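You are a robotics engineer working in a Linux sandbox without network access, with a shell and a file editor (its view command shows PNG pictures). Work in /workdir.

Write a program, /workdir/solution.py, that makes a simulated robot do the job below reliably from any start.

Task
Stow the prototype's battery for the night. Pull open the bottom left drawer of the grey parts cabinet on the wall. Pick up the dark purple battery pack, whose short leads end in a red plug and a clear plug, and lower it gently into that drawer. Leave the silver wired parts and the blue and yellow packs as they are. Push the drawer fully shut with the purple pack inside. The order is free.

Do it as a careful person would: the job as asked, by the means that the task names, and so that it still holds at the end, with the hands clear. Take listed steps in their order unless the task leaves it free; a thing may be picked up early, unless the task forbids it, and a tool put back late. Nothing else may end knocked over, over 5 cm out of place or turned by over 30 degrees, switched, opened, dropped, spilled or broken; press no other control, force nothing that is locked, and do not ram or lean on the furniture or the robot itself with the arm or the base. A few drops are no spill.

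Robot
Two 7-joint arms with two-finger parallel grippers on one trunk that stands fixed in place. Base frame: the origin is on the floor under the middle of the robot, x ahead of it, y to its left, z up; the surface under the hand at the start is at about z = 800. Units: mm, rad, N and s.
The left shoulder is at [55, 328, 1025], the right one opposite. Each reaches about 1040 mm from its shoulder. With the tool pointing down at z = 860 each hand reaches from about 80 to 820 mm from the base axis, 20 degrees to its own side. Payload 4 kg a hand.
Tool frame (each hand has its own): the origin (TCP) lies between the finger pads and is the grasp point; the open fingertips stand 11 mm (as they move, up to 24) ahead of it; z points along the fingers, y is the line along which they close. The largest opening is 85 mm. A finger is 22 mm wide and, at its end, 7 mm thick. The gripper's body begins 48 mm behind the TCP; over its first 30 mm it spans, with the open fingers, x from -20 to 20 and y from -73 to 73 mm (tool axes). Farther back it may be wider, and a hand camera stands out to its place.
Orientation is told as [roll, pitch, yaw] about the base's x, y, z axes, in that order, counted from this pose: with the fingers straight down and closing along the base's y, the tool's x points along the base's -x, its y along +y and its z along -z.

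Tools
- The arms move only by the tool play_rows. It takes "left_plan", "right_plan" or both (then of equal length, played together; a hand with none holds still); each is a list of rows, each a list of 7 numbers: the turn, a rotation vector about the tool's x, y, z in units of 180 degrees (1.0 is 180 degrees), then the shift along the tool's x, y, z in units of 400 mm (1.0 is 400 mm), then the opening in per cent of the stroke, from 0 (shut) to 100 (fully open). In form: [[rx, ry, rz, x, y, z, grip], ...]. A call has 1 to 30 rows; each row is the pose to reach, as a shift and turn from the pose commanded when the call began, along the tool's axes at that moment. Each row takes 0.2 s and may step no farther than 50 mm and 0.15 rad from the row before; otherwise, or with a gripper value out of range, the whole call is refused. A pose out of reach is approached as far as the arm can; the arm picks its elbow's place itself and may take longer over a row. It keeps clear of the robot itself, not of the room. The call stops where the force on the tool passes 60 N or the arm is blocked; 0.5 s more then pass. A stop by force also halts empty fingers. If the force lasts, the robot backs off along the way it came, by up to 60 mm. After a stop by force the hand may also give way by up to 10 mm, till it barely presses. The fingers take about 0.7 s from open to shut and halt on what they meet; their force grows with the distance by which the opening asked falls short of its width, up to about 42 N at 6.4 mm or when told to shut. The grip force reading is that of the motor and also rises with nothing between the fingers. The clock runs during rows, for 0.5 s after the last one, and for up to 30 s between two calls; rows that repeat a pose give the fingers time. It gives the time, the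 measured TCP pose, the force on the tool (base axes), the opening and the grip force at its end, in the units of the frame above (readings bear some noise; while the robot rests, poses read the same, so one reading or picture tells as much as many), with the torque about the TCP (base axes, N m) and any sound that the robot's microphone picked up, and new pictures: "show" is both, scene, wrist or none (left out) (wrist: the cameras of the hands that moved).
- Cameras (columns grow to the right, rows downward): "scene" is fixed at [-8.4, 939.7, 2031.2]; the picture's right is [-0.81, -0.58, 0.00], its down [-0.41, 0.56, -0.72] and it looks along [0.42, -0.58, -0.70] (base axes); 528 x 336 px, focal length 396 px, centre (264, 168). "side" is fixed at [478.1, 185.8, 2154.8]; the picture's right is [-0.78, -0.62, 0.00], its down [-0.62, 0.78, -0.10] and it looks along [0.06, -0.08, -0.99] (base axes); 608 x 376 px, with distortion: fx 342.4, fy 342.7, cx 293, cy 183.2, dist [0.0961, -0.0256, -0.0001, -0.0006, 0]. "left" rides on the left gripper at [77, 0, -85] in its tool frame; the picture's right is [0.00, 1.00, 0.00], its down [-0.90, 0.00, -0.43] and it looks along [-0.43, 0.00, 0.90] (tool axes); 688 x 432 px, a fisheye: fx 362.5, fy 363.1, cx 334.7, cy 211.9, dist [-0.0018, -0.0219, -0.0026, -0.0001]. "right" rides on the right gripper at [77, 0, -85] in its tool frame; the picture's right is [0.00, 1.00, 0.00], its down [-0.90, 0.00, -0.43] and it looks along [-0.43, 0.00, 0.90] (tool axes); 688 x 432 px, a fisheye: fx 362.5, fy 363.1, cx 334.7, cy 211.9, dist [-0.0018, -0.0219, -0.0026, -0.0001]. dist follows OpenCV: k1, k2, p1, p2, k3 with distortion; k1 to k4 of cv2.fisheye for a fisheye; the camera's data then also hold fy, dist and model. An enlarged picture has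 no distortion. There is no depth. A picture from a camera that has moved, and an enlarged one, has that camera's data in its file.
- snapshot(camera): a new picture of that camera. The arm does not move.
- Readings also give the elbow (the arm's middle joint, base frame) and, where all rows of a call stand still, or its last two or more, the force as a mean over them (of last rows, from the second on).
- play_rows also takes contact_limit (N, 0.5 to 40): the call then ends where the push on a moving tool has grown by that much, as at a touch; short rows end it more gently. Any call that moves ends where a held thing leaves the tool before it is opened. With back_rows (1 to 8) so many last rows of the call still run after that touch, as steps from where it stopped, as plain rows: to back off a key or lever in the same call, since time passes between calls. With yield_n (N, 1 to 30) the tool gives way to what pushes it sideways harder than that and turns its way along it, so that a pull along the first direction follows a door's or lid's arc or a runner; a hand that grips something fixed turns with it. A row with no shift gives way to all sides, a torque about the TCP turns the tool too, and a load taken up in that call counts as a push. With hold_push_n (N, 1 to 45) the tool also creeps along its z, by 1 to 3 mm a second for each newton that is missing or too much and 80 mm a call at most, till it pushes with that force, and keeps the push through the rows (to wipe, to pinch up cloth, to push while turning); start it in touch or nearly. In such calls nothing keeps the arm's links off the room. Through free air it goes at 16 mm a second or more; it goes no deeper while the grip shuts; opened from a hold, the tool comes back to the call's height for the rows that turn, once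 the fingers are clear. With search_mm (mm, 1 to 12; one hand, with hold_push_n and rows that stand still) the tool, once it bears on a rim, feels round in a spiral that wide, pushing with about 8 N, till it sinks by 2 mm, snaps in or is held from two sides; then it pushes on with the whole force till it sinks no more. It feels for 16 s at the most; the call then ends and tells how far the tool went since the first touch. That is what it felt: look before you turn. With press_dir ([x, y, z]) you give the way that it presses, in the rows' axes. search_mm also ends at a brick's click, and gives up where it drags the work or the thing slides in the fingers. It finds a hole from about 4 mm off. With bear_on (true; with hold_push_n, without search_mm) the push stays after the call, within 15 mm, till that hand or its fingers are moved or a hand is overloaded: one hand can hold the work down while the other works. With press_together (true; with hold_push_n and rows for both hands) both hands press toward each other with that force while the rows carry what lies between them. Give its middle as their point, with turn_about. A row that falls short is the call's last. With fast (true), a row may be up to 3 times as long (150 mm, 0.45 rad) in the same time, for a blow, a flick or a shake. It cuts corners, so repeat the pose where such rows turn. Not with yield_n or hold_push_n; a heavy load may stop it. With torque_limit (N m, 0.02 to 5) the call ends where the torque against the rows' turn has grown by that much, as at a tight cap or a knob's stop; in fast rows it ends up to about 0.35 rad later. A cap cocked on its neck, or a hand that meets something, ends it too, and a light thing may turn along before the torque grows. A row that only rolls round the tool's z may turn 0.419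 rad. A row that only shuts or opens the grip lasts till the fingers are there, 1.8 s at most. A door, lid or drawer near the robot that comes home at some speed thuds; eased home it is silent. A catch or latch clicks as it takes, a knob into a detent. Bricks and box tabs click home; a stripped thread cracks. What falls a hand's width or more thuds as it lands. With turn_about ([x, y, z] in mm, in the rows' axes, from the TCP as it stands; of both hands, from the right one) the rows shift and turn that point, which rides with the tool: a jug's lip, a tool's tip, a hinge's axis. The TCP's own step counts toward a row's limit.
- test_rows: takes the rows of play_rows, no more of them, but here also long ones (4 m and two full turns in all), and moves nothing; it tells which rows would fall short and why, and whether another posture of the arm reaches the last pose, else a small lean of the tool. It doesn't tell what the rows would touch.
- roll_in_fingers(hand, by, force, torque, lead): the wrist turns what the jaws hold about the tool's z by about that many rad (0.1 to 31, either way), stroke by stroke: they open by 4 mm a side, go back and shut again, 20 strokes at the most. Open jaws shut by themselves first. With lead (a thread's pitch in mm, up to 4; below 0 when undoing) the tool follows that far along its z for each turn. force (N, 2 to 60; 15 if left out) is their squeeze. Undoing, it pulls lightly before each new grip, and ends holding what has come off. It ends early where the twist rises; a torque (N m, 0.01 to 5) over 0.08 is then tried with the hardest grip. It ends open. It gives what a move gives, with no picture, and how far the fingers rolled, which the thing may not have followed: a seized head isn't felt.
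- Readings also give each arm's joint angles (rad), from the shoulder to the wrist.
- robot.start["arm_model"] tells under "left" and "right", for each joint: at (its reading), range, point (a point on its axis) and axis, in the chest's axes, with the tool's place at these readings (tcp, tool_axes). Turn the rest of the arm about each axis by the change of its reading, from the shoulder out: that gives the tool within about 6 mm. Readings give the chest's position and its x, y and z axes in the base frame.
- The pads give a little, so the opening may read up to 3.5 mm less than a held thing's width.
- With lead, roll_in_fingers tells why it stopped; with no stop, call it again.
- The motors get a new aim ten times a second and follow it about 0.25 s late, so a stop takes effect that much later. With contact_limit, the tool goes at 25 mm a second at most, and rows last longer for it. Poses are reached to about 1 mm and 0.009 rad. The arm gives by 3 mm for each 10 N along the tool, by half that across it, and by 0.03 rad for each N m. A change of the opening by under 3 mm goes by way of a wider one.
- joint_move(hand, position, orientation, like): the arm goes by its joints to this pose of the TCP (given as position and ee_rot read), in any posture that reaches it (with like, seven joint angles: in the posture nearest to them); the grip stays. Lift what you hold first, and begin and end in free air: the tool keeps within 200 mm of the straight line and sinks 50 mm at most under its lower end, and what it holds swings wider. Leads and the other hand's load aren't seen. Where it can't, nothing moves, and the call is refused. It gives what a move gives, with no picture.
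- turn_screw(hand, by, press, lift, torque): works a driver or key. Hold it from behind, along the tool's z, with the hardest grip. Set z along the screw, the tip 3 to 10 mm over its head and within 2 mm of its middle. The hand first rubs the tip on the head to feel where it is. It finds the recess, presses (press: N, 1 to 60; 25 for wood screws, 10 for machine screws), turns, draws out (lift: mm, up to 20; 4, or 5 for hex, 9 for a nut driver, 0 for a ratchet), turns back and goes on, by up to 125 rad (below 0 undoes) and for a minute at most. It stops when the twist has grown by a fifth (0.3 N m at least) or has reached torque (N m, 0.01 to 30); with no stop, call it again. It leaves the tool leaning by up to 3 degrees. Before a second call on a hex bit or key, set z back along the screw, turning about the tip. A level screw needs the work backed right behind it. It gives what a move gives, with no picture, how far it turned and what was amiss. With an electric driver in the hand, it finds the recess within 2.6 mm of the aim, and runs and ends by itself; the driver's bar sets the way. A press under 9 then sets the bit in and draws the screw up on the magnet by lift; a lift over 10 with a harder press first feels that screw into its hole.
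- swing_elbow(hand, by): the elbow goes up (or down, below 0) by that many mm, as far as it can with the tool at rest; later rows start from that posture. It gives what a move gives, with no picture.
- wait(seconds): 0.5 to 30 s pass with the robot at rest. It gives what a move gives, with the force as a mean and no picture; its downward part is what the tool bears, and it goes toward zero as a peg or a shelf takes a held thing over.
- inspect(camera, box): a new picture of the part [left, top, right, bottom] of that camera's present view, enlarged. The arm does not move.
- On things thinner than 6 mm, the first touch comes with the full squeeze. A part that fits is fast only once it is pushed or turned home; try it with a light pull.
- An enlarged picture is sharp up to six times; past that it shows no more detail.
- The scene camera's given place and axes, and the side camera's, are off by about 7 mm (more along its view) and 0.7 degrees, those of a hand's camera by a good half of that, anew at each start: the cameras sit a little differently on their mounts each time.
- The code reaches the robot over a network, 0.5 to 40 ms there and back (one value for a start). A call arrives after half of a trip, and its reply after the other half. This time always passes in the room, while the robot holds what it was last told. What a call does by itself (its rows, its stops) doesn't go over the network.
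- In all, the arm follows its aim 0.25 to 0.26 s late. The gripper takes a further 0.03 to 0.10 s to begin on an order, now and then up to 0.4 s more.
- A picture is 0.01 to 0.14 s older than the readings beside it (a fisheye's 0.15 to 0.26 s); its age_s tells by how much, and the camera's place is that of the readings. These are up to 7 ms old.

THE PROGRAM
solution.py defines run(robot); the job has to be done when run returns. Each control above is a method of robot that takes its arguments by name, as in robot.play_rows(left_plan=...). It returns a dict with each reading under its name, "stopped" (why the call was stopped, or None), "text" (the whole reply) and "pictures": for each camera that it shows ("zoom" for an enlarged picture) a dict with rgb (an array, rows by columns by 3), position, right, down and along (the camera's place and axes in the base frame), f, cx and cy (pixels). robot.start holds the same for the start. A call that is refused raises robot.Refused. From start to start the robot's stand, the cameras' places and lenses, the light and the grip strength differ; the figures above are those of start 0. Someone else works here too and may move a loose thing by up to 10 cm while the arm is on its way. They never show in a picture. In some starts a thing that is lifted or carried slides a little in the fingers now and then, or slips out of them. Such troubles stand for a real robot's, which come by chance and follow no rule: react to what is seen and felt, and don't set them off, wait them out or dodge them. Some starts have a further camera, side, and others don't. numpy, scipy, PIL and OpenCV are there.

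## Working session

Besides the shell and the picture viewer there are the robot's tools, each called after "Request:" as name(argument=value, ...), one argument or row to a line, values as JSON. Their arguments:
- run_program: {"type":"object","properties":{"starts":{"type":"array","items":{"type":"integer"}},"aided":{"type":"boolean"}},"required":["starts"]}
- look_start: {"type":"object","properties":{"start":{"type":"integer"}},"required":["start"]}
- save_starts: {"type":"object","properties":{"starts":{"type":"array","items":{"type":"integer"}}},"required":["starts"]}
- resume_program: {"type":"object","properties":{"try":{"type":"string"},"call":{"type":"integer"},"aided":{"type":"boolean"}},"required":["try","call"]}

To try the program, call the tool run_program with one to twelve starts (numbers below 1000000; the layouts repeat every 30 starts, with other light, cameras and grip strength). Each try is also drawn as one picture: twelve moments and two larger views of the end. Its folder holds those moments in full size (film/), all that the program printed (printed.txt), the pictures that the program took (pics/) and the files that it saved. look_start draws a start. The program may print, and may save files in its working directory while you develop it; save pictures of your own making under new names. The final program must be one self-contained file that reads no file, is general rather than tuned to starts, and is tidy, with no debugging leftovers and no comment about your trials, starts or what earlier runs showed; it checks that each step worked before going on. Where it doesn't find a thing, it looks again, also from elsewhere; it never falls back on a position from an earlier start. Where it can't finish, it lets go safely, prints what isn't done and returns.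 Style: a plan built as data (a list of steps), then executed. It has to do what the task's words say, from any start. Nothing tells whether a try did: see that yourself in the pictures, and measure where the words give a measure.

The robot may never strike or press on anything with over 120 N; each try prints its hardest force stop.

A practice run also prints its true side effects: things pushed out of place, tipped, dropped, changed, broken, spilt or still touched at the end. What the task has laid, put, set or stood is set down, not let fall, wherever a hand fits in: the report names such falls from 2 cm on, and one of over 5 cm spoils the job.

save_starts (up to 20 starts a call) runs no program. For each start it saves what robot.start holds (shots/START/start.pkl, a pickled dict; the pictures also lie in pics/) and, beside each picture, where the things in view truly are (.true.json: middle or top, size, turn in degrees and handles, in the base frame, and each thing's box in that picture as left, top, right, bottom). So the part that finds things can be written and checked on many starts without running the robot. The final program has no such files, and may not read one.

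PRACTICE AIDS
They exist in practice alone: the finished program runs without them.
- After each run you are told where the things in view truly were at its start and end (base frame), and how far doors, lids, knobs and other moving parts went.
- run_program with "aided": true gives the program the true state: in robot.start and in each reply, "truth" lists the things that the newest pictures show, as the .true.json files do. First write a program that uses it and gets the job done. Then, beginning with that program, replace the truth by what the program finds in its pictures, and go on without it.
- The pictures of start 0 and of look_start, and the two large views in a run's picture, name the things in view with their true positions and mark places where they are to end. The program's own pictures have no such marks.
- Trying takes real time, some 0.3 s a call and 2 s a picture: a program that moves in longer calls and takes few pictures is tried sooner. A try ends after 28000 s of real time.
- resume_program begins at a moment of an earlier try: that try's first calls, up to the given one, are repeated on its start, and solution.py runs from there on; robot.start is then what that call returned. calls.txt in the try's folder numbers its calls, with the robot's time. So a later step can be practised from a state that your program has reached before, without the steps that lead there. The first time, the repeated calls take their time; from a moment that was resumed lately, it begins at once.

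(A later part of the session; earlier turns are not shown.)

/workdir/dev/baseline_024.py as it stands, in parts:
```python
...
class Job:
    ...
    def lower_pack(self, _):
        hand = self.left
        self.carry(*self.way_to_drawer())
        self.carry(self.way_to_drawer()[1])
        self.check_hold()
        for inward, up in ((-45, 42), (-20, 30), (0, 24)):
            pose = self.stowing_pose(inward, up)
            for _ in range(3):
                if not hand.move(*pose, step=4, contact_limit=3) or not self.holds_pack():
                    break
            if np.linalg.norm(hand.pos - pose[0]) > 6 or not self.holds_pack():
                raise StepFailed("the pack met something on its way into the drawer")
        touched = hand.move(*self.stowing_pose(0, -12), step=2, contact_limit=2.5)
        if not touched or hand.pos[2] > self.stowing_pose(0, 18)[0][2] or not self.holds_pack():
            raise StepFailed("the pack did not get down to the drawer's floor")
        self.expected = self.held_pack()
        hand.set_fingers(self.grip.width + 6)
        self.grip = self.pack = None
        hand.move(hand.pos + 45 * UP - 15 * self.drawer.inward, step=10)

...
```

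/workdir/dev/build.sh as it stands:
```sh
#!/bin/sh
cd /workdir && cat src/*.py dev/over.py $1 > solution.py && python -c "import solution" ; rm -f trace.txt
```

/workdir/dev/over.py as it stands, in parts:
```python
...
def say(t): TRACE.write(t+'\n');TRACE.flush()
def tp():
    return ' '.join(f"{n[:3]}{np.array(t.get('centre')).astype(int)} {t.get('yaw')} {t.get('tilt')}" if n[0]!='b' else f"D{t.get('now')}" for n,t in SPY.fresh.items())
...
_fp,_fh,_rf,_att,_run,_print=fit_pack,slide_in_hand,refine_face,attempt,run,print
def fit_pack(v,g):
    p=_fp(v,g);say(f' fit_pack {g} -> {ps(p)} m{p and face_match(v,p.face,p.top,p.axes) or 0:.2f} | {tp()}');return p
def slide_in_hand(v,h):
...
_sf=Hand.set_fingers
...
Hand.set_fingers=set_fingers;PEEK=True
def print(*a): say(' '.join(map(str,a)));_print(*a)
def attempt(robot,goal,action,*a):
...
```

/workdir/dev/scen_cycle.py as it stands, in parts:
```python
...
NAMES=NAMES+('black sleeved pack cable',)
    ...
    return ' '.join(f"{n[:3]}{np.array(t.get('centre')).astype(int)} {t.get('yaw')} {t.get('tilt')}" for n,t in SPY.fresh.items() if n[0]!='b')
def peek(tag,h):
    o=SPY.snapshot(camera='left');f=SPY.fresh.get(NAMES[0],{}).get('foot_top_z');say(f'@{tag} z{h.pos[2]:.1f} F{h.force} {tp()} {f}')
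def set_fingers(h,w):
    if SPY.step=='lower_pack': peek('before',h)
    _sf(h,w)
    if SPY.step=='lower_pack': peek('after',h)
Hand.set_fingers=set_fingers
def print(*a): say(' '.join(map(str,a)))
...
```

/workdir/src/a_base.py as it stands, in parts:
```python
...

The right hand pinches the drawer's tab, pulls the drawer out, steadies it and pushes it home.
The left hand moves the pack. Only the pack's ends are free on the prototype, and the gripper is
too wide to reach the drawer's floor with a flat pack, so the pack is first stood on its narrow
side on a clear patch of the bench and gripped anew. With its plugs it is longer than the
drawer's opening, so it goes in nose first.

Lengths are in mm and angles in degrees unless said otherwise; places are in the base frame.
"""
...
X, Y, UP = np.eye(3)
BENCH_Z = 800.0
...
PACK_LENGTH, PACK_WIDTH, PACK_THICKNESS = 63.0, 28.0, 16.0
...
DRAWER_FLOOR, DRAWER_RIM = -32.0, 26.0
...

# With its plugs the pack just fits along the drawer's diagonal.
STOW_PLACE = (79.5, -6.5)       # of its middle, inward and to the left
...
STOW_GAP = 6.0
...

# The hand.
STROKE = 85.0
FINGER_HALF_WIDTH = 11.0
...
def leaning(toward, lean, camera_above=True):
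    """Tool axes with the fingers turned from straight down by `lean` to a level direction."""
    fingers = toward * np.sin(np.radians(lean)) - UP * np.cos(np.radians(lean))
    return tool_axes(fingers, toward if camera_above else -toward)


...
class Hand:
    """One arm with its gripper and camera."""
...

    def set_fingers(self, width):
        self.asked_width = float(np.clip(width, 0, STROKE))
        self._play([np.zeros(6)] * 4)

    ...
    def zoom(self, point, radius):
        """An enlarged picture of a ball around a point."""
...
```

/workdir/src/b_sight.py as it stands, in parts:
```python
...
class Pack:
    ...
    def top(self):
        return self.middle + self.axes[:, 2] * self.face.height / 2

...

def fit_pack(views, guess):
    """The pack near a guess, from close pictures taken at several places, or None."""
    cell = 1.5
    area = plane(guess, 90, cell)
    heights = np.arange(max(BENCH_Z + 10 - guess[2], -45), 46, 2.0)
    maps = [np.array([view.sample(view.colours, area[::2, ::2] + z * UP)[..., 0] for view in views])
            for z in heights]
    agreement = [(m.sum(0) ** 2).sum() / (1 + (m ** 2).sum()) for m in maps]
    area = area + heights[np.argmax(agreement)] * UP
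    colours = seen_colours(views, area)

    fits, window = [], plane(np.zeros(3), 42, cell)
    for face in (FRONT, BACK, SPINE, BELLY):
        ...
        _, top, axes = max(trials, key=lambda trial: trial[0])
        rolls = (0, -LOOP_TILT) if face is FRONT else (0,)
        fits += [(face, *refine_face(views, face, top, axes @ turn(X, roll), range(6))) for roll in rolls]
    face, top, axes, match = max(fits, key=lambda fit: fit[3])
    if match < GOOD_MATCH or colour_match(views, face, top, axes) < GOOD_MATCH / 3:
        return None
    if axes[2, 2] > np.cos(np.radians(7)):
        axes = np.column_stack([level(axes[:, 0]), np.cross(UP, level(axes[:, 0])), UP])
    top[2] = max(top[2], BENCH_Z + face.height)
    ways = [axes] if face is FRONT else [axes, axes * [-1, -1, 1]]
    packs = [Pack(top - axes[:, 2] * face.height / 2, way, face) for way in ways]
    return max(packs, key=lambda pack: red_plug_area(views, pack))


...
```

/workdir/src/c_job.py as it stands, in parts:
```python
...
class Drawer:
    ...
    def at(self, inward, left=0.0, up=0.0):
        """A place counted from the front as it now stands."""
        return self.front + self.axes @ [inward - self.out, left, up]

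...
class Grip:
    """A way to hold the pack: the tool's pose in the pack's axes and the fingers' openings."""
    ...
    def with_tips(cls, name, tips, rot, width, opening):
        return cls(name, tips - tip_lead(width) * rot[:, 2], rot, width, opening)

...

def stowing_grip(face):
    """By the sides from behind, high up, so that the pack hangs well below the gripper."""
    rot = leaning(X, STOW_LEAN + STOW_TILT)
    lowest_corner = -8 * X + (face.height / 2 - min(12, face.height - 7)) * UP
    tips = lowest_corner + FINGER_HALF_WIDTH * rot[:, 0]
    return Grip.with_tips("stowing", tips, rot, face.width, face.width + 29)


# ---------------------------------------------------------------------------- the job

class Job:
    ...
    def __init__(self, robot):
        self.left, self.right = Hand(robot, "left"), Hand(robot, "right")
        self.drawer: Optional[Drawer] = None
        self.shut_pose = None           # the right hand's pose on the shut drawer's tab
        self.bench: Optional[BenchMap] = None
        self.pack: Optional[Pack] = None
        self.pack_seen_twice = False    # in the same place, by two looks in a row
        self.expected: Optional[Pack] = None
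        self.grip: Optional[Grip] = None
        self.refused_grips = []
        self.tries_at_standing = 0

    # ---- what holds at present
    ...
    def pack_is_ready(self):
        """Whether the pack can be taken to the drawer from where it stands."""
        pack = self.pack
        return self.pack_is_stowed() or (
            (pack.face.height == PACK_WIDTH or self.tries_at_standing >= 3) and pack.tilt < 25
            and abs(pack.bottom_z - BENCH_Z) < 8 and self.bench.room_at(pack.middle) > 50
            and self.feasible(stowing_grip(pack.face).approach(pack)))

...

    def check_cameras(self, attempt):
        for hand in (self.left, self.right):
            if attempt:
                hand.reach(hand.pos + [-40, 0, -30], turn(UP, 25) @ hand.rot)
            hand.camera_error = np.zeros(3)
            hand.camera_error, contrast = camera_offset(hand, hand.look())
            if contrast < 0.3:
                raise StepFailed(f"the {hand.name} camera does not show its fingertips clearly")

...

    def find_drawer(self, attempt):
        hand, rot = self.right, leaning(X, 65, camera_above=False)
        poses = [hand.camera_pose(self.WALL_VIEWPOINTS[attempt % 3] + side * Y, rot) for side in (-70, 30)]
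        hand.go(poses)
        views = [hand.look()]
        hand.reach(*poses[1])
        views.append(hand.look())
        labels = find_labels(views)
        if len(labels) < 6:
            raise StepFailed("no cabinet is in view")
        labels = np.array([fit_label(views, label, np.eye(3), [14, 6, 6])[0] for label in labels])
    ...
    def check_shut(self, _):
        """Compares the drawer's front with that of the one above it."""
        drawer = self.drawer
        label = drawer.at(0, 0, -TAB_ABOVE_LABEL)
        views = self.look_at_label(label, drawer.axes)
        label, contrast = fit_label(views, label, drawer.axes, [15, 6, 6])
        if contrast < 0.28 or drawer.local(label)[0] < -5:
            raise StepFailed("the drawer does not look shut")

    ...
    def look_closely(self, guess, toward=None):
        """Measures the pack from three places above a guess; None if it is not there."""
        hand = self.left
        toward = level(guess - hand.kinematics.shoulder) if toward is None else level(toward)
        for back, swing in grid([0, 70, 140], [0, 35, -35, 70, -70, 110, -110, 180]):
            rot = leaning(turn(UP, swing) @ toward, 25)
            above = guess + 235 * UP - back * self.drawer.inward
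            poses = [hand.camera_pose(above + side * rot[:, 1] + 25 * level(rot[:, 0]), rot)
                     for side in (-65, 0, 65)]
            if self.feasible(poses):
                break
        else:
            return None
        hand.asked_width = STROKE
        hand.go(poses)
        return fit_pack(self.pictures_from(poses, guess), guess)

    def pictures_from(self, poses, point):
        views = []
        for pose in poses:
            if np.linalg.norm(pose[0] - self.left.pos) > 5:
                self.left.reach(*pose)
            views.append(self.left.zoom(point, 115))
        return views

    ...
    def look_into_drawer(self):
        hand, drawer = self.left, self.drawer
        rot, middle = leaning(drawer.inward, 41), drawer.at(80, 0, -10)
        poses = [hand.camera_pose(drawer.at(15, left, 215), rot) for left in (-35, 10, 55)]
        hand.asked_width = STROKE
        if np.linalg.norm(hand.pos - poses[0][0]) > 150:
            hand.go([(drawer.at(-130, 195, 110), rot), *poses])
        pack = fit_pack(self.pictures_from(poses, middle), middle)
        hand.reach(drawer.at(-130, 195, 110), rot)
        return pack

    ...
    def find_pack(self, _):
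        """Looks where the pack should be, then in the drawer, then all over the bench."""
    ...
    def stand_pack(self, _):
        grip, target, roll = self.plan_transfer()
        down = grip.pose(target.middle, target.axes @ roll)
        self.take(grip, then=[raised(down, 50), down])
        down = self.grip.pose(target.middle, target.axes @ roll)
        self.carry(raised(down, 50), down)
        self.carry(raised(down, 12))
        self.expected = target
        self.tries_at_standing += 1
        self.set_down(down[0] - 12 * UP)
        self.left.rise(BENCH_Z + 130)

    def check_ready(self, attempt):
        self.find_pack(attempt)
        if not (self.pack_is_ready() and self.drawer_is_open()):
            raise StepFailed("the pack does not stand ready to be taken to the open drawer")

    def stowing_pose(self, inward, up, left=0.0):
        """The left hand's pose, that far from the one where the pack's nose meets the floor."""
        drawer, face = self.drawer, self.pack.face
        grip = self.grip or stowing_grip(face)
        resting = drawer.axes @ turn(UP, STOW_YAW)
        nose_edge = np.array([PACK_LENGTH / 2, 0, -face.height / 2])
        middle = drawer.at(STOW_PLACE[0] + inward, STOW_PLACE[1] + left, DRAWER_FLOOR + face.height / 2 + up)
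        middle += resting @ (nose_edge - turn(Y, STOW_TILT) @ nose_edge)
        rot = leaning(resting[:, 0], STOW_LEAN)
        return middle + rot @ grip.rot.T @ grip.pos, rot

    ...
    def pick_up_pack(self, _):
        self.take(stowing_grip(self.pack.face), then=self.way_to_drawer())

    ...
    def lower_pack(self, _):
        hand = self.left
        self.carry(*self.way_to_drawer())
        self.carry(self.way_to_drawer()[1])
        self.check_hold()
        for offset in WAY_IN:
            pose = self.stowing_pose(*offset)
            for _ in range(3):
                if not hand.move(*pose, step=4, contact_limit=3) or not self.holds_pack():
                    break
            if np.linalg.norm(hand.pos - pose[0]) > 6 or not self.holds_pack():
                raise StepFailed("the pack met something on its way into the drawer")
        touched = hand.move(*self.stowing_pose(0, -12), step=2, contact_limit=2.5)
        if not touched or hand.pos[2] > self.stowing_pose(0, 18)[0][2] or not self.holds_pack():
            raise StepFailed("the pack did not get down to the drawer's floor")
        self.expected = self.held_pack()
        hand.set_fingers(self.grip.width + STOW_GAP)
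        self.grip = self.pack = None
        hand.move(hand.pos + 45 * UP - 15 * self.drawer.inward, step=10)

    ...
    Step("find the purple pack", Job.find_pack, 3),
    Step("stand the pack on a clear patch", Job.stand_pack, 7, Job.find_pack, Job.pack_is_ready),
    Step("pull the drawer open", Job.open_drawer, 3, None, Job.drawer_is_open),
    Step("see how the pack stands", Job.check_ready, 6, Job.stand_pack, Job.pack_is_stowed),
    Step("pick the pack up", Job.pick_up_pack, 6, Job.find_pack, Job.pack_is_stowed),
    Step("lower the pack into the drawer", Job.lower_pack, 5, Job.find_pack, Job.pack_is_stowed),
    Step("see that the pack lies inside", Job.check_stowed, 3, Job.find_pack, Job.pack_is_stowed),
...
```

View /workdir/view/a.png

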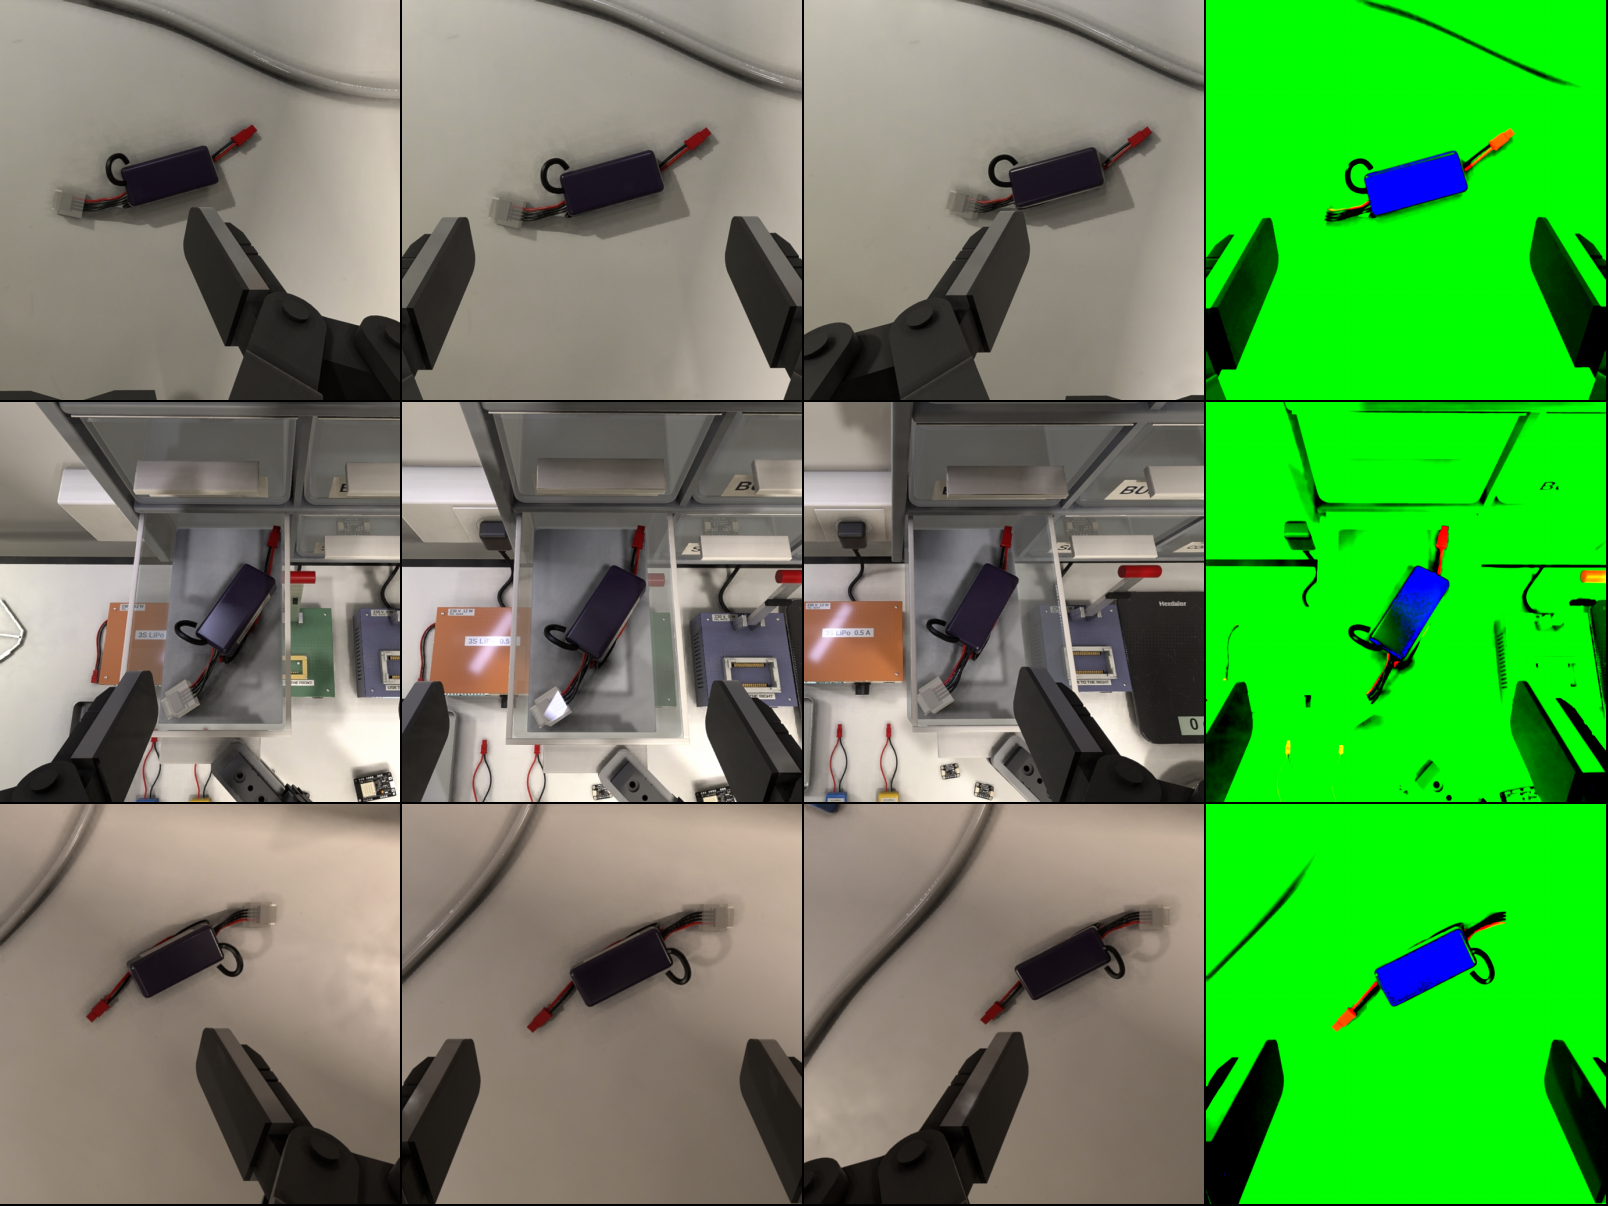

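```bash
cd /workdir && for d in runs/024* runs/025* runs/026* runs/027* runs/028*; do echo $d $(stat -c %y $d/solution.py | cut -c12-19) $(stat -c %y $d/film.png | cut -c12-19) $(stat -c %y $(ls $d/pics/*png | head -1) | cut -c12-19); done; nproc; grep -h "^== " runs/028_start31/trace.txt | head -40 | cut -c1-60 | tr '\n' ';'
```

```text
runs/024_start26 19:53:52 00:00:00 00:00:00
runs/024_start27 19:53:53 00:00:00 00:00:00
runs/024_start28 19:53:52 00:00:00 00:00:00
runs/024_start29 19:53:53 00:00:00 00:00:00
runs/025_start27 20:07:02 00:00:00 00:00:00
runs/026_start27 20:15:53 00:00:00 00:00:00
runs/027_start27 20:18:34 00:00:00 00:00:00
runs/028_start30 20:28:30 00:00:00 00:00:00
runs/028_start31 20:28:30 00:00:00 00:00:00
2
== [0] 0s check the hand cameras;== [2] 0s find the bottom left drawer;== [17] 35.1s take the right hand back;== [22] 50.3s find the purple pack;== [41] 81.2s stand the pack on a clear patch;== [55] 108.2s pull the drawer open;== [67] 140.5s see how the pack stands;== [75] 152.1s pick the pack up;== [82] 167.3s lower the pack into the drawer;== [94] 189.5s see that the pack lies inside;== [118] 236.0s find the purple pack;== [126] 246.4s see how the pack stands;== [134] 263.8s pick the pack up;== [141] 278.1s lower the pack into the drawer;== [143] 280.0s free the left hand;== [144] 281.5s find the purple pack;== [158] 294.5s stand the pack on a clear patch;== [173] 329.5s see how the pack stands;== [181] 343.5s pick the pack up;== [188] 358.1s free the left hand;== [191] 362.4s find the purple pack;== [198] 366.9s see how the pack stands;== [205] 375.7s pick the pack up;== [212] 390.0s lower the pack into the drawer;== [224] 414.1s see that the pack lies inside;== [249] 461.6s find the purple pack;== [256] 471.0s stand the pack on a clear patch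;== [271] 508.1s see how the pack stands;== [279] 519.7s pick the pack up;== [286] 533.8s lower the pack into the drawer;== [298] 556.0s see that the pack lies inside;== [323] 604.1s find the purple pack;== [331] 614.4s see how the pack stands;== [339] 630.7s pick the pack up;== [346] 645.1s lower the pack into the drawer;== [348] 646.9s free the left hand;== [349] 648.4s find the purple pack;== [363] 662.9s stand the pack on a clear patch;== [378] 702.0s see how the pack stands;== [386] 720.0s free the left hand;
```

```bash
cd /workdir && python - <<'E'
a=open('src/a_base.py').read();b=open('src/b_sight.py').read();c=open('src/c_job.py').read()
def rep(s,old,new,n=1):
    assert s.count(old)>=1,old
    assert n is None or s.count(old)==n,(old,s.count(old))
    return s.replace(old,new)
a=rep(a,a[a.index('The right hand pinches'):a.index('Lengths are in mm')],
'''The right hand pinches the drawer's tab, pulls the drawer out, steadies it and pushes it home.
The left hand moves the pack. On the prototype only the pack's ends are free, and the gripper is
too wide to reach the drawer's floor with a flat pack, so the pack is first stood on its narrow
side on a clear patch of the bench and gripped anew. With its plugs it is longer than the
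drawer, so it goes in nose first and along the diagonal.

''')
a=rep(a,a[a.index("# With its plugs the pack just"):a.index("# The hand.")],
'''# How the pack goes into the drawer.
STOW_PLACE = (79.0, -7.0)       # where its middle is to rest: inward and to the left
STOW_YAW = -26.0
STOW_TILT = 15.0                # nose down: the red plug under the cabinet, the clear one over the rim
STOW_LEAN = 41.0                # of the hand, from straight down
WAY_IN = ((-45, 46, 8), (-20, 35, 6), (0, 28, 0))    # inward, up and left from the final pose

''')
b=rep(b,'''def fit_pack(views, guess):
    """The pack near a guess, from close pictures taken at several places, or None."""''',
'''def fit_pack(views, guess, floor):
    """The pack near a guess and above a floor, from close pictures of it, or None."""''')
b=rep(b,"max(BENCH_Z + 10 - guess[2], -45)","max(floor + 10 - guess[2], -45)")
b=rep(b,"top[2] = max(top[2], BENCH_Z + face.height)","top[2] = max(top[2], floor + face.height)")
c=rep(c,"fit_pack(self.pictures_from(poses, guess), guess)","fit_pack(self.pictures_from(poses, guess), guess, BENCH_Z)")
c=rep(c,"fit_pack(self.pictures_from(poses, middle), middle)","fit_pack(self.pictures_from(poses, middle), middle, drawer.at(0, 0, DRAWER_FLOOR)[2])")
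c=rep(c,"hand.set_fingers(self.grip.width + STOW_GAP)","hand.set_fingers(self.grip.width + 6)")
# no flat stowing
c=rep(c,"        self.tries_at_standing = 0\n","")
c=rep(c,"        self.tries_at_standing += 1\n","")
c=rep(c,"(pack.face.height == PACK_WIDTH or self.tries_at_standing >= 3) and pack.tilt < 25","pack.face.height == PACK_WIDTH and pack.tilt < 25")
c=rep(c,c[c.index("def stowing_grip"):c.index("# ---------------------------------------------------------------------------- the job")],
'''def stowing_grip():
    """A standing pack by its sides, from behind and high up, so that it hangs below the gripper."""
    rot = leaning(X, STOW_LEAN + STOW_TILT)
    lowest_corner = -8 * X + (PACK_WIDTH / 2 - 12) * UP
    tips = lowest_corner + FINGER_HALF_WIDTH * rot[:, 0]
    return Grip.with_tips("stowing", tips, rot, PACK_THICKNESS, PACK_THICKNESS + 29)


''')
for old in("stowing_grip(pack.face)","stowing_grip(face)","stowing_grip(self.pack.face)"): c=rep(c,old,"stowing_grip()",None)
c=rep(c,'''        drawer, face = self.drawer, self.pack.face
        grip = self.grip or stowing_grip()
''','''        drawer, grip = self.drawer, self.grip or stowing_grip()
''')
c=rep(c,"nose_edge = np.array([PACK_LENGTH / 2, 0, -face.height / 2])","nose_edge = np.array([PACK_LENGTH, 0, -PACK_WIDTH]) / 2")
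c=rep(c,"DRAWER_FLOOR + face.height / 2 + up)","DRAWER_FLOOR + PACK_WIDTH / 2 + up)")
# names
c=rep(c,'''    def check_cameras(self, attempt):
        for hand in (self.left, self.right):
            if attempt:''','''    def check_cameras(self, failures):
        for hand in (self.left, self.right):
            if failures:''')
c=rep(c,"def find_drawer(self, attempt):","def find_drawer(self, failures):")
c=rep(c,"self.WALL_VIEWPOINTS[attempt % 3]","self.WALL_VIEWPOINTS[failures % 3]")
c=rep(c,'''    def check_ready(self, attempt):
        self.find_pack(attempt)''','''    def check_ready(self, failures):
        self.find_pack(failures)''')
c=rep(c,'''"""Compares the drawer's front with that of the one above it."""''','''"""Sees that the drawer's front, now let go, is back where it was at first."""''')
c=rep(c,"Job.stand_pack, 7,","Job.stand_pack, 10,")
c=rep(c,"Job.check_ready, 6,","Job.check_ready, 10,")
c=rep(c,"Job.pick_up_pack, 6,","Job.pick_up_pack, 10,")
c=rep(c,"Job.lower_pack, 5,","Job.lower_pack, 10,")
open('src/a_base.py','w').write(a);open('src/b_sight.py','w').write(b);open('src/c_job.py','w').write(c)
o=open('dev/over.py').read()
o=rep(o,"def fit_pack(v,g):\n    p=_fp(v,g)","def fit_pack(v,g,fl):\n    p=_fp(v,g,fl)")
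o=rep(o,o[o.index("def set_fingers"):o.index("def print")],'''def peek(tag,h):
    h.zoom(h.pos,150);f=SPY.fresh.get(NAMES[0],{}).get('foot_top_z');say(f'@{tag} z{h.pos[2]:.1f} {tp()} {f}')
def set_fingers(h,w):
    if SPY.step=='lower_pack' and PEEK: peek('before',h)
    _sf(h,w)
Hand.set_fingers=set_fingers;PEEK=True
''')
o=rep(o,"def print(*a): say(' '.join(map(str,a)));_print(*a)","def print(*a): say(' '.join(map(str,a)))")
open('dev/over.py','w').write(o)
E
cat > dev/stow.sh <<'E'
#!/bin/sh
for d in "$@"; do echo "${d#runs/} $(grep '^@before\|fit_pack \[ *8[0-9][0-9]\.[0-9]* *[0-9.]* 1[01]' $d/trace.txt | sed 's/ fit_pack [^>]*>//; s/D124\.[0-9]//; s/  */ /g; s/\.0 / /g; s/\[ /[/g' | tr '\n' ';' | cut -c1-330)"; grep '^Could\|^Not' $d/trace.txt | cut -c1-130; done
E
chmod +x dev/stow.sh; dev/build.sh
```

```text
(no output)
```

Request:
run_program(
  starts=[27,32,33,34,35,36,37,38,39,40,41,42],
  aided=true,
)

```text
start 27: the program ran to its end; ended at 237 s after 115 calls; force stops 0; side effects: none; picture: runs/029_start27/film.png
truly, at the start (base frame, mm): bottom left parts cabinet drawer middle [955.0, 76.0, 1089.0], slid to 0.0 (shut 0.0, open 125.0); purple battery pack middle [619.0, 605.0, 843.0], turned -88.0 degrees; bottom left parts cabinet drawer inside top [956.0, 76.0, 1072.0], turned -90.0 degrees; parts dish middle [600.0, -295.0, 821.0], turned -90.0 degrees; bare spare frame middle [534.0, -130.0, 801.0], turned -20.0 degrees; red battery plug middle [608.0, 541.0, 846.0], turned 162.0 degrees; blue spare pack middle [620.0, 205.0, 808.0], turned 0.0 degrees
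truly, at the end (base frame, mm): bottom left parts cabinet drawer middle [955.0, 76.0, 1089.0], slid to 0.2 (shut 0.0, open 125.0); purple battery pack middle [959.0, 65.0, 1086.0], turned -22.0 degrees; parts dish middle [600.0, -295.0, 821.0], turned -90.0 degrees; bare spare frame middle [534.0, -130.0, 801.0], turned -20.0 degrees; blue spare pack middle [620.0, 205.0, 808.0], turned 0.0 degrees
truly, parts that move: bottom left parts cabinet drawer slides from 0 (shut) to 125 (open) mm: 0 at the start, 0 to 124.8 on the way, 0.2 at the end; parts scale tare button slides from 0 (shut) to 2 (open) mm: -0 at the start, -0 to -0 on the way, -0 at the end; programmer start key slides from 0 (shut) to 2 (open) mm: -0 at the start, -0 to -0 on the way, -0 at the end; programmer press arm turns from 0 (shut) to 100 (open) degrees: 100 at the start, 100 to 100 on the way, 100 at the end; third third parts cabinet drawer slides from 0 (shut) to 125 (open) mm: 0 at the start, 0 to 0 on the way, 0 at the end; bottom third parts cabinet drawer slides from 0 (shut) to 125 (open) mm: 0 at the start, 0 to 0 on the way, 0 at the end; third right parts cabinet drawer slides from 0 (shut) to 125 (open) mm: 0 at the start, 0 to 0 on the way, 0 at the end; bottom right parts cabinet drawer slides from 0 (shut) to 125 (open) mm: 0 at the start, 0 to 0 on the way, 0 at the end

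start 32: the program ran to its end; ended at 459 s after 225 calls; force stops 0; side effects: none; picture: runs/029_start32/film.png
truly, at the start (base frame, mm): bottom left parts cabinet drawer middle [955.0, 76.0, 1089.0], slid to 0.0 (shut 0.0, open 125.0); purple battery pack middle [619.0, 605.0, 843.0], turned -88.0 degrees; bottom left parts cabinet drawer inside top [956.0, 76.0, 1072.0], turned -90.0 degrees; parts dish middle [600.0, -295.0, 821.0], turned -90.0 degrees; bare spare frame middle [534.0, -130.0, 801.0], turned -20.0 degrees; red battery plug middle [608.0, 541.0, 846.0], turned 162.0 degrees; blue spare pack middle [620.0, 205.0, 808.0], turned 0.0 degrees
truly, at the end (base frame, mm): bottom left parts cabinet drawer middle [955.0, 76.0, 1089.0], slid to 0.0 (shut 0.0, open 125.0); purple battery pack middle [960.0, 67.0, 1086.0], turned -28.0 degrees; parts dish middle [600.0, -295.0, 821.0], turned -90.0 degrees; bare spare frame middle [534.0, -130.0, 801.0], turned -20.0 degrees; blue spare pack middle [620.0, 205.0, 808.0], turned 0.0 degrees
truly, parts that move: bottom left parts cabinet drawer slides from 0 (shut) to 125 (open) mm: 0 at the start, 0 to 124.8 on the way, 0 at the end; parts scale tare button slides from 0 (shut) to 2 (open) mm: -0 at the start, -0 to -0 on the way, -0 at the end; programmer press arm turns from 0 (shut) to 100 (open) degrees: 100 at the start, 100 to 100 on the way, 100 at the end; third third parts cabinet drawer slides from 0 (shut) to 125 (open) mm: 0 at the start, 0 to 0 on the way, 0 at the end; bottom third parts cabinet drawer slides from 0 (shut) to 125 (open) mm: 0 at the start, 0 to 0 on the way, 0 at the end; third right parts cabinet drawer slides from 0 (shut) to 125 (open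) mm: 0 at the start, 0 to 0 on the way, 0 at the end; bottom right parts cabinet drawer slides from 0 (shut) to 125 (open) mm: 0 at the start, 0 to 0 on the way, 0 at the end; second third parts cabinet drawer slides from 0 (shut) to 125 (open) mm: 0 at the start, 0 to 0 on the way, 0 at the end

start 33: the program ran to its end; ended at 240 s after 117 calls; force stops 0; side effects: none; picture: runs/029_start33/film.png
truly, at the start (base frame, mm): bottom left parts cabinet drawer middle [955.0, 76.0, 1089.0], slid to 0.0 (shut 0.0, open 125.0); purple battery pack middle [619.0, 605.0, 843.0], turned -88.0 degrees; bottom left parts cabinet drawer inside top [956.0, 76.0, 1072.0], turned -90.0 degrees; parts dish middle [600.0, -295.0, 821.0], turned -90.0 degrees; bare spare frame middle [534.0, -130.0, 801.0], turned -20.0 degrees; red battery plug middle [608.0, 541.0, 846.0], turned 162.0 degrees; blue spare pack middle [620.0, 205.0, 808.0], turned 0.0 degrees
truly, at the end (base frame, mm): bottom left parts cabinet drawer middle [955.0, 76.0, 1089.0], slid to 0.0 (shut 0.0, open 125.0); purple battery pack middle [962.0, 71.0, 1086.0], turned -27.0 degrees; parts dish middle [600.0, -295.0, 821.0], turned -90.0 degrees; bare spare frame middle [534.0, -130.0, 801.0], turned -20.0 degrees; blue spare pack middle [620.0, 205.0, 808.0], turned 0.0 degrees
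truly, parts that move: bottom left parts cabinet drawer slides from 0 (shut) to 125 (open) mm: 0 at the start, 0 to 124.8 on the way, 0 at the end; parts scale tare button slides from 0 (shut) to 2 (open) mm: -0 at the start, -0 to -0 on the way, -0 at the end; programmer start key slides from 0 (shut) to 2 (open) mm: -0 at the start, -0 to -0 on the way, -0 at the end; programmer press arm turns from 0 (shut) to 100 (open) degrees: 100 at the start, 100 to 100 on the way, 100 at the end; third third parts cabinet drawer slides from 0 (shut) to 125 (open) mm: 0 at the start, 0 to 0 on the way, 0 at the end; bottom third parts cabinet drawer slides from 0 (shut) to 125 (open) mm: 0 at the start, 0 to 0 on the way, 0 at the end; third right parts cabinet drawer slides from 0 (shut) to 125 (open) mm: 0 at the start, 0 to 0 on the way, 0 at the end; bottom right parts cabinet drawer slides from 0 (shut) to 125 (open) mm: 0 at the start, 0 to 0 on the way, 0 at the end

start 34: the program ran to its end; ended at 240 s after 116 calls; force stops 0; side effects: none; picture: runs/029_start34/film.png
truly, at the start (base frame, mm): bottom left parts cabinet drawer middle [955.0, 76.0, 1089.0], slid to 0.0 (shut 0.0, open 125.0); purple battery pack middle [619.0, 605.0, 843.0], turned -88.0 degrees; bottom left parts cabinet drawer inside top [956.0, 76.0, 1072.0], turned -90.0 degrees; parts dish middle [600.0, -295.0, 821.0], turned -90.0 degrees; bare spare frame middle [534.0, -130.0, 801.0], turned -20.0 degrees; red battery plug middle [608.0, 541.0, 846.0], turned 162.0 degrees; blue spare pack middle [620.0, 205.0, 808.0], turned 0.0 degrees
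truly, at the end (base frame, mm): bottom left parts cabinet drawer middle [955.0, 76.0, 1089.0], slid to -0.0 (shut 0.0, open 125.0); purple battery pack middle [960.0, 67.0, 1086.0], turned -24.0 degrees; parts dish middle [600.0, -295.0, 821.0], turned -90.0 degrees; bare spare frame middle [534.0, -130.0, 801.0], turned -20.0 degrees; blue spare pack middle [620.0, 205.0, 808.0], turned 0.0 degrees
truly, parts that move: bottom left parts cabinet drawer slides from 0 (shut) to 125 (open) mm: 0 at the start, 0 to 124.8 on the way, -0 at the end; parts scale tare button slides from 0 (shut) to 2 (open) mm: -0 at the start, -0 to -0 on the way, -0 at the end; programmer press arm turns from 0 (shut) to 100 (open) degrees: 100 at the start, 100 to 100 on the way, 100 at the end; third third parts cabinet drawer slides from 0 (shut) to 125 (open) mm: 0 at the start, 0 to 0 on the way, 0 at the end; bottom third parts cabinet drawer slides from 0 (shut) to 125 (open) mm: 0 at the start, 0 to 0 on the way, 0 at the end; third right parts cabinet drawer slides from 0 (shut) to 125 (open) mm: 0 at the start, 0 to 0 on the way, 0 at the end; programmer start key slides from 0 (shut) to 2 (open) mm: -0 at the start, -0 to -0 on the way, -0 at the end; sensor tester start key slides from 0 (shut) to 2 (open) mm: -0 at the start, -0 to -0 on the way, -0 at the end

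start 35: the program ran to its end; ended at 236 s after 118 calls; force stops 0; side effects: none; picture: runs/029_start35/film.png
truly, at the start (base frame, mm): bottom left parts cabinet drawer middle [955.0, 76.0, 1089.0], slid to 0.0 (shut 0.0, open 125.0); purple battery pack middle [619.0, 605.0, 843.0], turned -88.0 degrees; bottom left parts cabinet drawer inside top [956.0, 76.0, 1072.0], turned -90.0 degrees; parts dish middle [600.0, -295.0, 821.0], turned -90.0 degrees; bare spare frame middle [534.0, -130.0, 801.0], turned -20.0 degrees; red battery plug middle [608.0, 541.0, 846.0], turned 162.0 degrees; blue spare pack middle [620.0, 205.0, 808.0], turned 0.0 degrees
truly, at the end (base frame, mm): bottom left parts cabinet drawer middle [955.0, 76.0, 1089.0], slid to -0.0 (shut 0.0, open 125.0); purple battery pack middle [958.0, 68.0, 1086.0], turned -26.0 degrees; parts dish middle [600.0, -295.0, 821.0], turned -90.0 degrees; bare spare frame middle [534.0, -130.0, 801.0], turned -20.0 degrees; blue spare pack middle [620.0, 205.0, 808.0], turned 0.0 degrees
truly, parts that move: bottom left parts cabinet drawer slides from 0 (shut) to 125 (open) mm: 0 at the start, 0 to 124.8 on the way, -0 at the end; parts scale tare button slides from 0 (shut) to 2 (open) mm: -0 at the start, -0 to -0 on the way, -0 at the end; programmer press arm turns from 0 (shut) to 100 (open) degrees: 100 at the start, 100 to 100 on the way, 100 at the end; third third parts cabinet drawer slides from 0 (shut) to 125 (open) mm: 0 at the start, 0 to 0 on the way, 0 at the end; bottom third parts cabinet drawer slides from 0 (shut) to 125 (open) mm: 0 at the start, 0 to 0 on the way, 0 at the end; programmer start key slides from 0 (shut) to 2 (open) mm: -0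 at the start, -0 to -0 on the way, -0 at the end; sensor tester start key slides from 0 (shut) to 2 (open) mm: -0 at the start, -0 to -0 on the way, -0 at the end; sensor tester press arm turns from 0 (shut) to 100 (open) degrees: 100 at the start, 100 to 100 on the way, 100 at the end

start 36: the program ran to its end; ended at 276 s after 138 calls; force stops 0; side effects: none; picture: runs/029_start36/film.png
truly, at the start (base frame, mm): bottom left parts cabinet drawer middle [955.0, 76.0, 1089.0], slid to 0.0 (shut 0.0, open 125.0); purple battery pack middle [619.0, 605.0, 843.0], turned -88.0 degrees; bottom left parts cabinet drawer inside top [956.0, 76.0, 1072.0], turned -90.0 degrees; parts dish middle [600.0, -295.0, 821.0], turned -90.0 degrees; bare spare frame middle [534.0, -130.0, 801.0], turned -20.0 degrees; red battery plug middle [608.0, 541.0, 846.0], turned 162.0 degrees; blue spare pack middle [620.0, 205.0, 808.0], turned 0.0 degrees
truly, at the end (base frame, mm): bottom left parts cabinet drawer middle [955.0, 76.0, 1089.0], slid to 0.0 (shut 0.0, open 125.0); purple battery pack middle [964.0, 69.0, 1086.0], turned -28.0 degrees; parts dish middle [600.0, -295.0, 821.0], turned -90.0 degrees; bare spare frame middle [534.0, -130.0, 801.0], turned -20.0 degrees; blue spare pack middle [620.0, 205.0, 808.0], turned 0.0 degrees
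truly, parts that move: bottom left parts cabinet drawer slides from 0 (shut) to 125 (open) mm: 0 at the start, 0 to 124.8 on the way, 0 at the end; parts scale tare button slides from 0 (shut) to 2 (open) mm: -0 at the start, -0 to -0 on the way, -0 at the end; programmer start key slides from 0 (shut) to 2 (open) mm: -0 at the start, -0 to -0 on the way, -0 at the end; programmer press arm turns from 0 (shut) to 100 (open) degrees: 100 at the start, 100 to 100 on the way, 100 at the end; third third parts cabinet drawer slides from 0 (shut) to 125 (open) mm: 0 at the start, 0 to 0 on the way, 0 at the end; bottom third parts cabinet drawer slides from 0 (shut) to 125 (open) mm: 0 at the start, 0 to 0 on the way, 0 at the end; third right parts cabinet drawer slides from 0 (shut) to 125 (open) mm: 0 at the start, 0 to 0 on the way, 0 at the end; second third parts cabinet drawer slides from 0 (shut) to 125 (open) mm: 0 at the start, 0 to 0 on the way, 0 at the end

start 37: the program ran to its end; ended at 239 s after 116 calls; force stops 0; side effects: none; picture: runs/029_start37/film.png
truly, at the start (base frame, mm): bottom left parts cabinet drawer middle [955.0, 76.0, 1089.0], slid to 0.0 (shut 0.0, open 125.0); purple battery pack middle [619.0, 605.0, 843.0], turned -88.0 degrees; bottom left parts cabinet drawer inside top [956.0, 76.0, 1072.0], turned -90.0 degrees; parts dish middle [600.0, -295.0, 821.0], turned -90.0 degrees; bare spare frame middle [534.0, -130.0, 801.0], turned -20.0 degrees; red battery plug middle [608.0, 541.0, 846.0], turned 162.0 degrees; blue spare pack middle [620.0, 205.0, 808.0], turned 0.0 degrees
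truly, at the end (base frame, mm): bottom left parts cabinet drawer middle [955.0, 76.0, 1089.0], slid to 0.1 (shut 0.0, open 125.0); purple battery pack middle [962.0, 67.0, 1086.0], turned -30.0 degrees; parts dish middle [600.0, -295.0, 821.0], turned -90.0 degrees; bare spare frame middle [534.0, -130.0, 801.0], turned -20.0 degrees; blue spare pack middle [620.0, 205.0, 808.0], turned 0.0 degrees
truly, parts that move: bottom left parts cabinet drawer slides from 0 (shut) to 125 (open) mm: 0 at the start, 0 to 124.8 on the way, 0.1 at the end; parts scale tare button slides from 0 (shut) to 2 (open) mm: -0 at the start, -0 to -0 on the way, -0 at the end; programmer start key slides from 0 (shut) to 2 (open) mm: -0 at the start, -0 to -0 on the way, -0 at the end; programmer press arm turns from 0 (shut) to 100 (open) degrees: 100 at the start, 100 to 100 on the way, 100 at the end; third third parts cabinet drawer slides from 0 (shut) to 125 (open) mm: 0 at the start, 0 to 0 on the way, 0 at the end; sensor tester start key slides from 0 (shut) to 2 (open) mm: -0 at the start, -0 to -0 on the way, -0 at the end; sensor tester press arm turns from 0 (shut) to 100 (open) degrees: 100 at the start, 100 to 100 on the way, 100 at the end; third second parts cabinet drawer slides from 0 (shut) to 125 (open) mm: 0 at the start, 0 to 0 on the way, 0 at the end

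start 38: the program ran to its end; ended at 236 s after 115 calls; force stops 0; side effects: none; picture: runs/029_start38/film.png
truly, at the start (base frame, mm): bottom left parts cabinet drawer middle [955.0, 76.0, 1089.0], slid to 0.0 (shut 0.0, open 125.0); purple battery pack middle [619.0, 605.0, 843.0], turned -88.0 degrees; bottom left parts cabinet drawer inside top [956.0, 76.0, 1072.0], turned -90.0 degrees; parts dish middle [600.0, -295.0, 821.0], turned -90.0 degrees; bare spare frame middle [534.0, -130.0, 801.0], turned -20.0 degrees; red battery plug middle [608.0, 541.0, 846.0], turned 162.0 degrees; blue spare pack middle [620.0, 205.0, 808.0], turned 0.0 degrees
truly, at the end (base frame, mm): bottom left parts cabinet drawer middle [955.0, 76.0, 1089.0], slid to -0.0 (shut 0.0, open 125.0); purple battery pack middle [961.0, 66.0, 1086.0], turned -26.0 degrees; parts dish middle [600.0, -295.0, 821.0], turned -90.0 degrees; bare spare frame middle [534.0, -130.0, 801.0], turned -20.0 degrees; blue spare pack middle [620.0, 205.0, 808.0], turned 0.0 degrees
truly, parts that move: bottom left parts cabinet drawer slides from 0 (shut) to 125 (open) mm: 0 at the start, 0 to 124.8 on the way, -0 at the end; parts scale tare button slides from 0 (shut) to 2 (open) mm: -0 at the start, -0 to -0 on the way, -0 at the end; programmer start key slides from 0 (shut) to 2 (open) mm: -0 at the start, -0 to -0 on the way, -0 at the end; programmer press arm turns from 0 (shut) to 100 (open) degrees: 100 at the start, 100 to 100 on the way, 100 at the end; third third parts cabinet drawer slides from 0 (shut) to 125 (open) mm: 0 at the start, 0 to 0 on the way, 0 at the end; bottom third parts cabinet drawer slides from 0 (shut) to 125 (open) mm: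 0 at the start, 0 to 0 on the way, 0 at the end; sensor tester start key slides from 0 (shut) to 2 (open) mm: -0 at the start, -0 to -0 on the way, -0 at the end; sensor tester press arm turns from 0 (shut) to 100 (open) degrees: 100 at the start, 100 to 100 on the way, 100 at the end

start 39: the program ran to its end; ended at 272 s after 140 calls; force stops 0; side effects: none; picture: runs/029_start39/film.png
truly, at the start (base frame, mm): bottom left parts cabinet drawer middle [955.0, 76.0, 1089.0], slid to 0.0 (shut 0.0, open 125.0); purple battery pack middle [619.0, 605.0, 843.0], turned -88.0 degrees; bottom left parts cabinet drawer inside top [956.0, 76.0, 1072.0], turned -90.0 degrees; parts dish middle [600.0, -295.0, 821.0], turned -90.0 degrees; bare spare frame middle [534.0, -130.0, 801.0], turned -20.0 degrees; red battery plug middle [608.0, 541.0, 846.0], turned 162.0 degrees; blue spare pack middle [620.0, 205.0, 808.0], turned 0.0 degrees
truly, at the end (base frame, mm): bottom left parts cabinet drawer middle [955.0, 76.0, 1089.0], slid to -0.0 (shut 0.0, open 125.0); purple battery pack middle [960.0, 66.0, 1086.0], turned -25.0 degrees; parts dish middle [600.0, -295.0, 821.0], turned -90.0 degrees; bare spare frame middle [534.0, -130.0, 801.0], turned -20.0 degrees; blue spare pack middle [620.0, 205.0, 808.0], turned 0.0 degrees
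truly, parts that move: bottom left parts cabinet drawer slides from 0 (shut) to 125 (open) mm: 0 at the start, 0 to 124.8 on the way, -0 at the end; parts scale tare button slides from 0 (shut) to 2 (open) mm: -0 at the start, -0 to -0 on the way, -0 at the end; programmer start key slides from 0 (shut) to 2 (open) mm: -0 at the start, -0 to -0 on the way, -0 at the end; programmer press arm turns from 0 (shut) to 100 (open) degrees: 100 at the start, 100 to 100 on the way, 100 at the end; third third parts cabinet drawer slides from 0 (shut) to 125 (open) mm: 0 at the start, 0 to 0 on the way, 0 at the end; bottom third parts cabinet drawer slides from 0 (shut) to 125 (open) mm: 0 at the start, 0 to 0 on the way, 0 at the end; sensor tester start key slides from 0 (shut) to 2 (open) mm: -0 at the start, -0 to -0 on the way, -0 at the end; sensor tester press arm turns from 0 (shut) to 100 (open) degrees: 100 at the start, 100 to 100 on the way, 100 at the end

start 40: the program ran to its end; ended at 260 s after 132 calls; force stops 0; side effects: none; picture: runs/029_start40/film.png
truly, at the start (base frame, mm): bottom left parts cabinet drawer middle [955.0, 76.0, 1089.0], slid to 0.0 (shut 0.0, open 125.0); purple battery pack middle [619.0, 605.0, 843.0], turned -88.0 degrees; parts dish middle [600.0, -295.0, 821.0], turned -90.0 degrees; bare spare frame middle [534.0, -130.0, 801.0], turned -20.0 degrees; red battery plug middle [608.0, 541.0, 846.0], turned 162.0 degrees; blue spare pack middle [620.0, 205.0, 808.0], turned 0.0 degrees
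truly, at the end (base frame, mm): bottom left parts cabinet drawer middle [955.0, 76.0, 1089.0], slid to 0.0 (shut 0.0, open 125.0); purple battery pack middle [963.0, 69.0, 1086.0], turned -28.0 degrees; parts dish middle [600.0, -295.0, 821.0], turned -90.0 degrees; bare spare frame middle [534.0, -130.0, 801.0], turned -20.0 degrees; blue spare pack middle [620.0, 205.0, 808.0], turned 0.0 degrees
truly, parts that move: bottom left parts cabinet drawer slides from 0 (shut) to 125 (open) mm: 0 at the start, 0 to 124.8 on the way, 0 at the end; parts scale tare button slides from 0 (shut) to 2 (open) mm: -0 at the start, -0 to -0 on the way, -0 at the end; programmer press arm turns from 0 (shut) to 100 (open) degrees: 100 at the start, 100 to 100 on the way, 100 at the end; third third parts cabinet drawer slides from 0 (shut) to 125 (open) mm: 0 at the start, 0 to 0 on the way, 0 at the end; bottom third parts cabinet drawer slides from 0 (shut) to 125 (open) mm: 0 at the start, 0 to 0 on the way, 0 at the end; third right parts cabinet drawer slides from 0 (shut) to 125 (open) mm: 0 at the start, 0 to 0 on the way, 0 at the end; bottom right parts cabinet drawer slides from 0 (shut) to 125 (open) mm: 0 at the start, 0 to 0 on the way, 0 at the end; programmer start key slides from 0 (shut) to 2 (open) mm: -0 at the start, -0 to -0 on the way, -0 at the end

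start 41: the program ran to its end; ended at 240 s after 116 calls; force stops 0; side effects: none; picture: runs/029_start41/film.png
truly, at the start (base frame, mm): bottom left parts cabinet drawer middle [955.0, 76.0, 1089.0], slid to 0.0 (shut 0.0, open 125.0); purple battery pack middle [619.0, 605.0, 843.0], turned -88.0 degrees; bottom left parts cabinet drawer inside top [956.0, 76.0, 1072.0], turned -90.0 degrees; parts dish middle [600.0, -295.0, 821.0], turned -90.0 degrees; bare spare frame middle [534.0, -130.0, 801.0], turned -20.0 degrees; red battery plug middle [608.0, 541.0, 846.0], turned 162.0 degrees; blue spare pack middle [620.0, 205.0, 808.0], turned 0.0 degrees
truly, at the end (base frame, mm): bottom left parts cabinet drawer middle [955.0, 76.0, 1089.0], slid to 0.0 (shut 0.0, open 125.0); purple battery pack middle [964.0, 69.0, 1086.0], turned -27.0 degrees; parts dish middle [600.0, -295.0, 821.0], turned -90.0 degrees; bare spare frame middle [534.0, -130.0, 801.0], turned -20.0 degrees; blue spare pack middle [620.0, 205.0, 808.0], turned 0.0 degrees
truly, parts that move: bottom left parts cabinet drawer slides from 0 (shut) to 125 (open) mm: 0 at the start, 0 to 124.8 on the way, 0 at the end; parts scale tare button slides from 0 (shut) to 2 (open) mm: -0 at the start, -0 to -0 on the way, -0 at the end; programmer start key slides from 0 (shut) to 2 (open) mm: -0 at the start, -0 to -0 on the way, -0 at the end; programmer press arm turns from 0 (shut) to 100 (open) degrees: 100 at the start, 100 to 100 on the way, 100 at the end; third third parts cabinet drawer slides from 0 (shut) to 125 (open) mm: 0 at the start, 0 to 0 on the way, 0 at the end; bottom third parts cabinet drawer slides from 0 (shut) to 125 (open) mm: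 0 at the start, 0 to 0 on the way, 0 at the end; third right parts cabinet drawer slides from 0 (shut) to 125 (open) mm: 0 at the start, 0 to 0 on the way, 0 at the end; bottom right parts cabinet drawer slides from 0 (shut) to 125 (open) mm: 0 at the start, 0 to 0 on the way, 0 at the end

start 42: the program ran to its end; ended at 310 s after 154 calls; force stops 0; side effects: none; picture: runs/029_start42/film.png
truly, at the start (base frame, mm): bottom left parts cabinet drawer middle [955.0, 76.0, 1089.0], slid to 0.0 (shut 0.0, open 125.0); purple battery pack middle [619.0, 605.0, 843.0], turned -88.0 degrees; parts dish middle [600.0, -295.0, 821.0], turned -90.0 degrees; bare spare frame middle [534.0, -130.0, 801.0], turned -20.0 degrees; red battery plug middle [608.0, 541.0, 846.0], turned 162.0 degrees; blue spare pack middle [620.0, 205.0, 808.0], turned 0.0 degrees
truly, at the end (base frame, mm): bottom left parts cabinet drawer middle [955.0, 76.0, 1089.0], slid to -0.0 (shut 0.0, open 125.0); purple battery pack middle [960.0, 53.0, 1086.0], turned -20.0 degrees; parts dish middle [600.0, -295.0, 821.0], turned -90.0 degrees; bare spare frame middle [534.0, -130.0, 801.0], turned -20.0 degrees; blue spare pack middle [620.0, 205.0, 808.0], turned 0.0 degrees
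truly, parts that move: bottom left parts cabinet drawer slides from 0 (shut) to 125 (open) mm: 0 at the start, 0 to 124.8 on the way, -0 at the end; parts scale tare button slides from 0 (shut) to 2 (open) mm: -0 at the start, -0 to -0 on the way, -0 at the end; programmer press arm turns from 0 (shut) to 100 (open) degrees: 100 at the start, 100 to 100 on the way, 100 at the end; third third parts cabinet drawer slides from 0 (shut) to 125 (open) mm: 0 at the start, 0 to 0 on the way, 0 at the end; bottom third parts cabinet drawer slides from 0 (shut) to 125 (open) mm: 0 at the start, 0 to 0 on the way, 0 at the end; third right parts cabinet drawer slides from 0 (shut) to 125 (open) mm: 0 at the start, 0 to 0 on the way, 0 at the end; second third parts cabinet drawer slides from 0 (shut) to 125 (open) mm: 0 at the start, 0 to 0 on the way, 0 at the end; bottom right parts cabinet drawer slides from 0 (shut) to 125 (open) mm: 0 at the start, 0 to 0 on the way, 0 at the end
```

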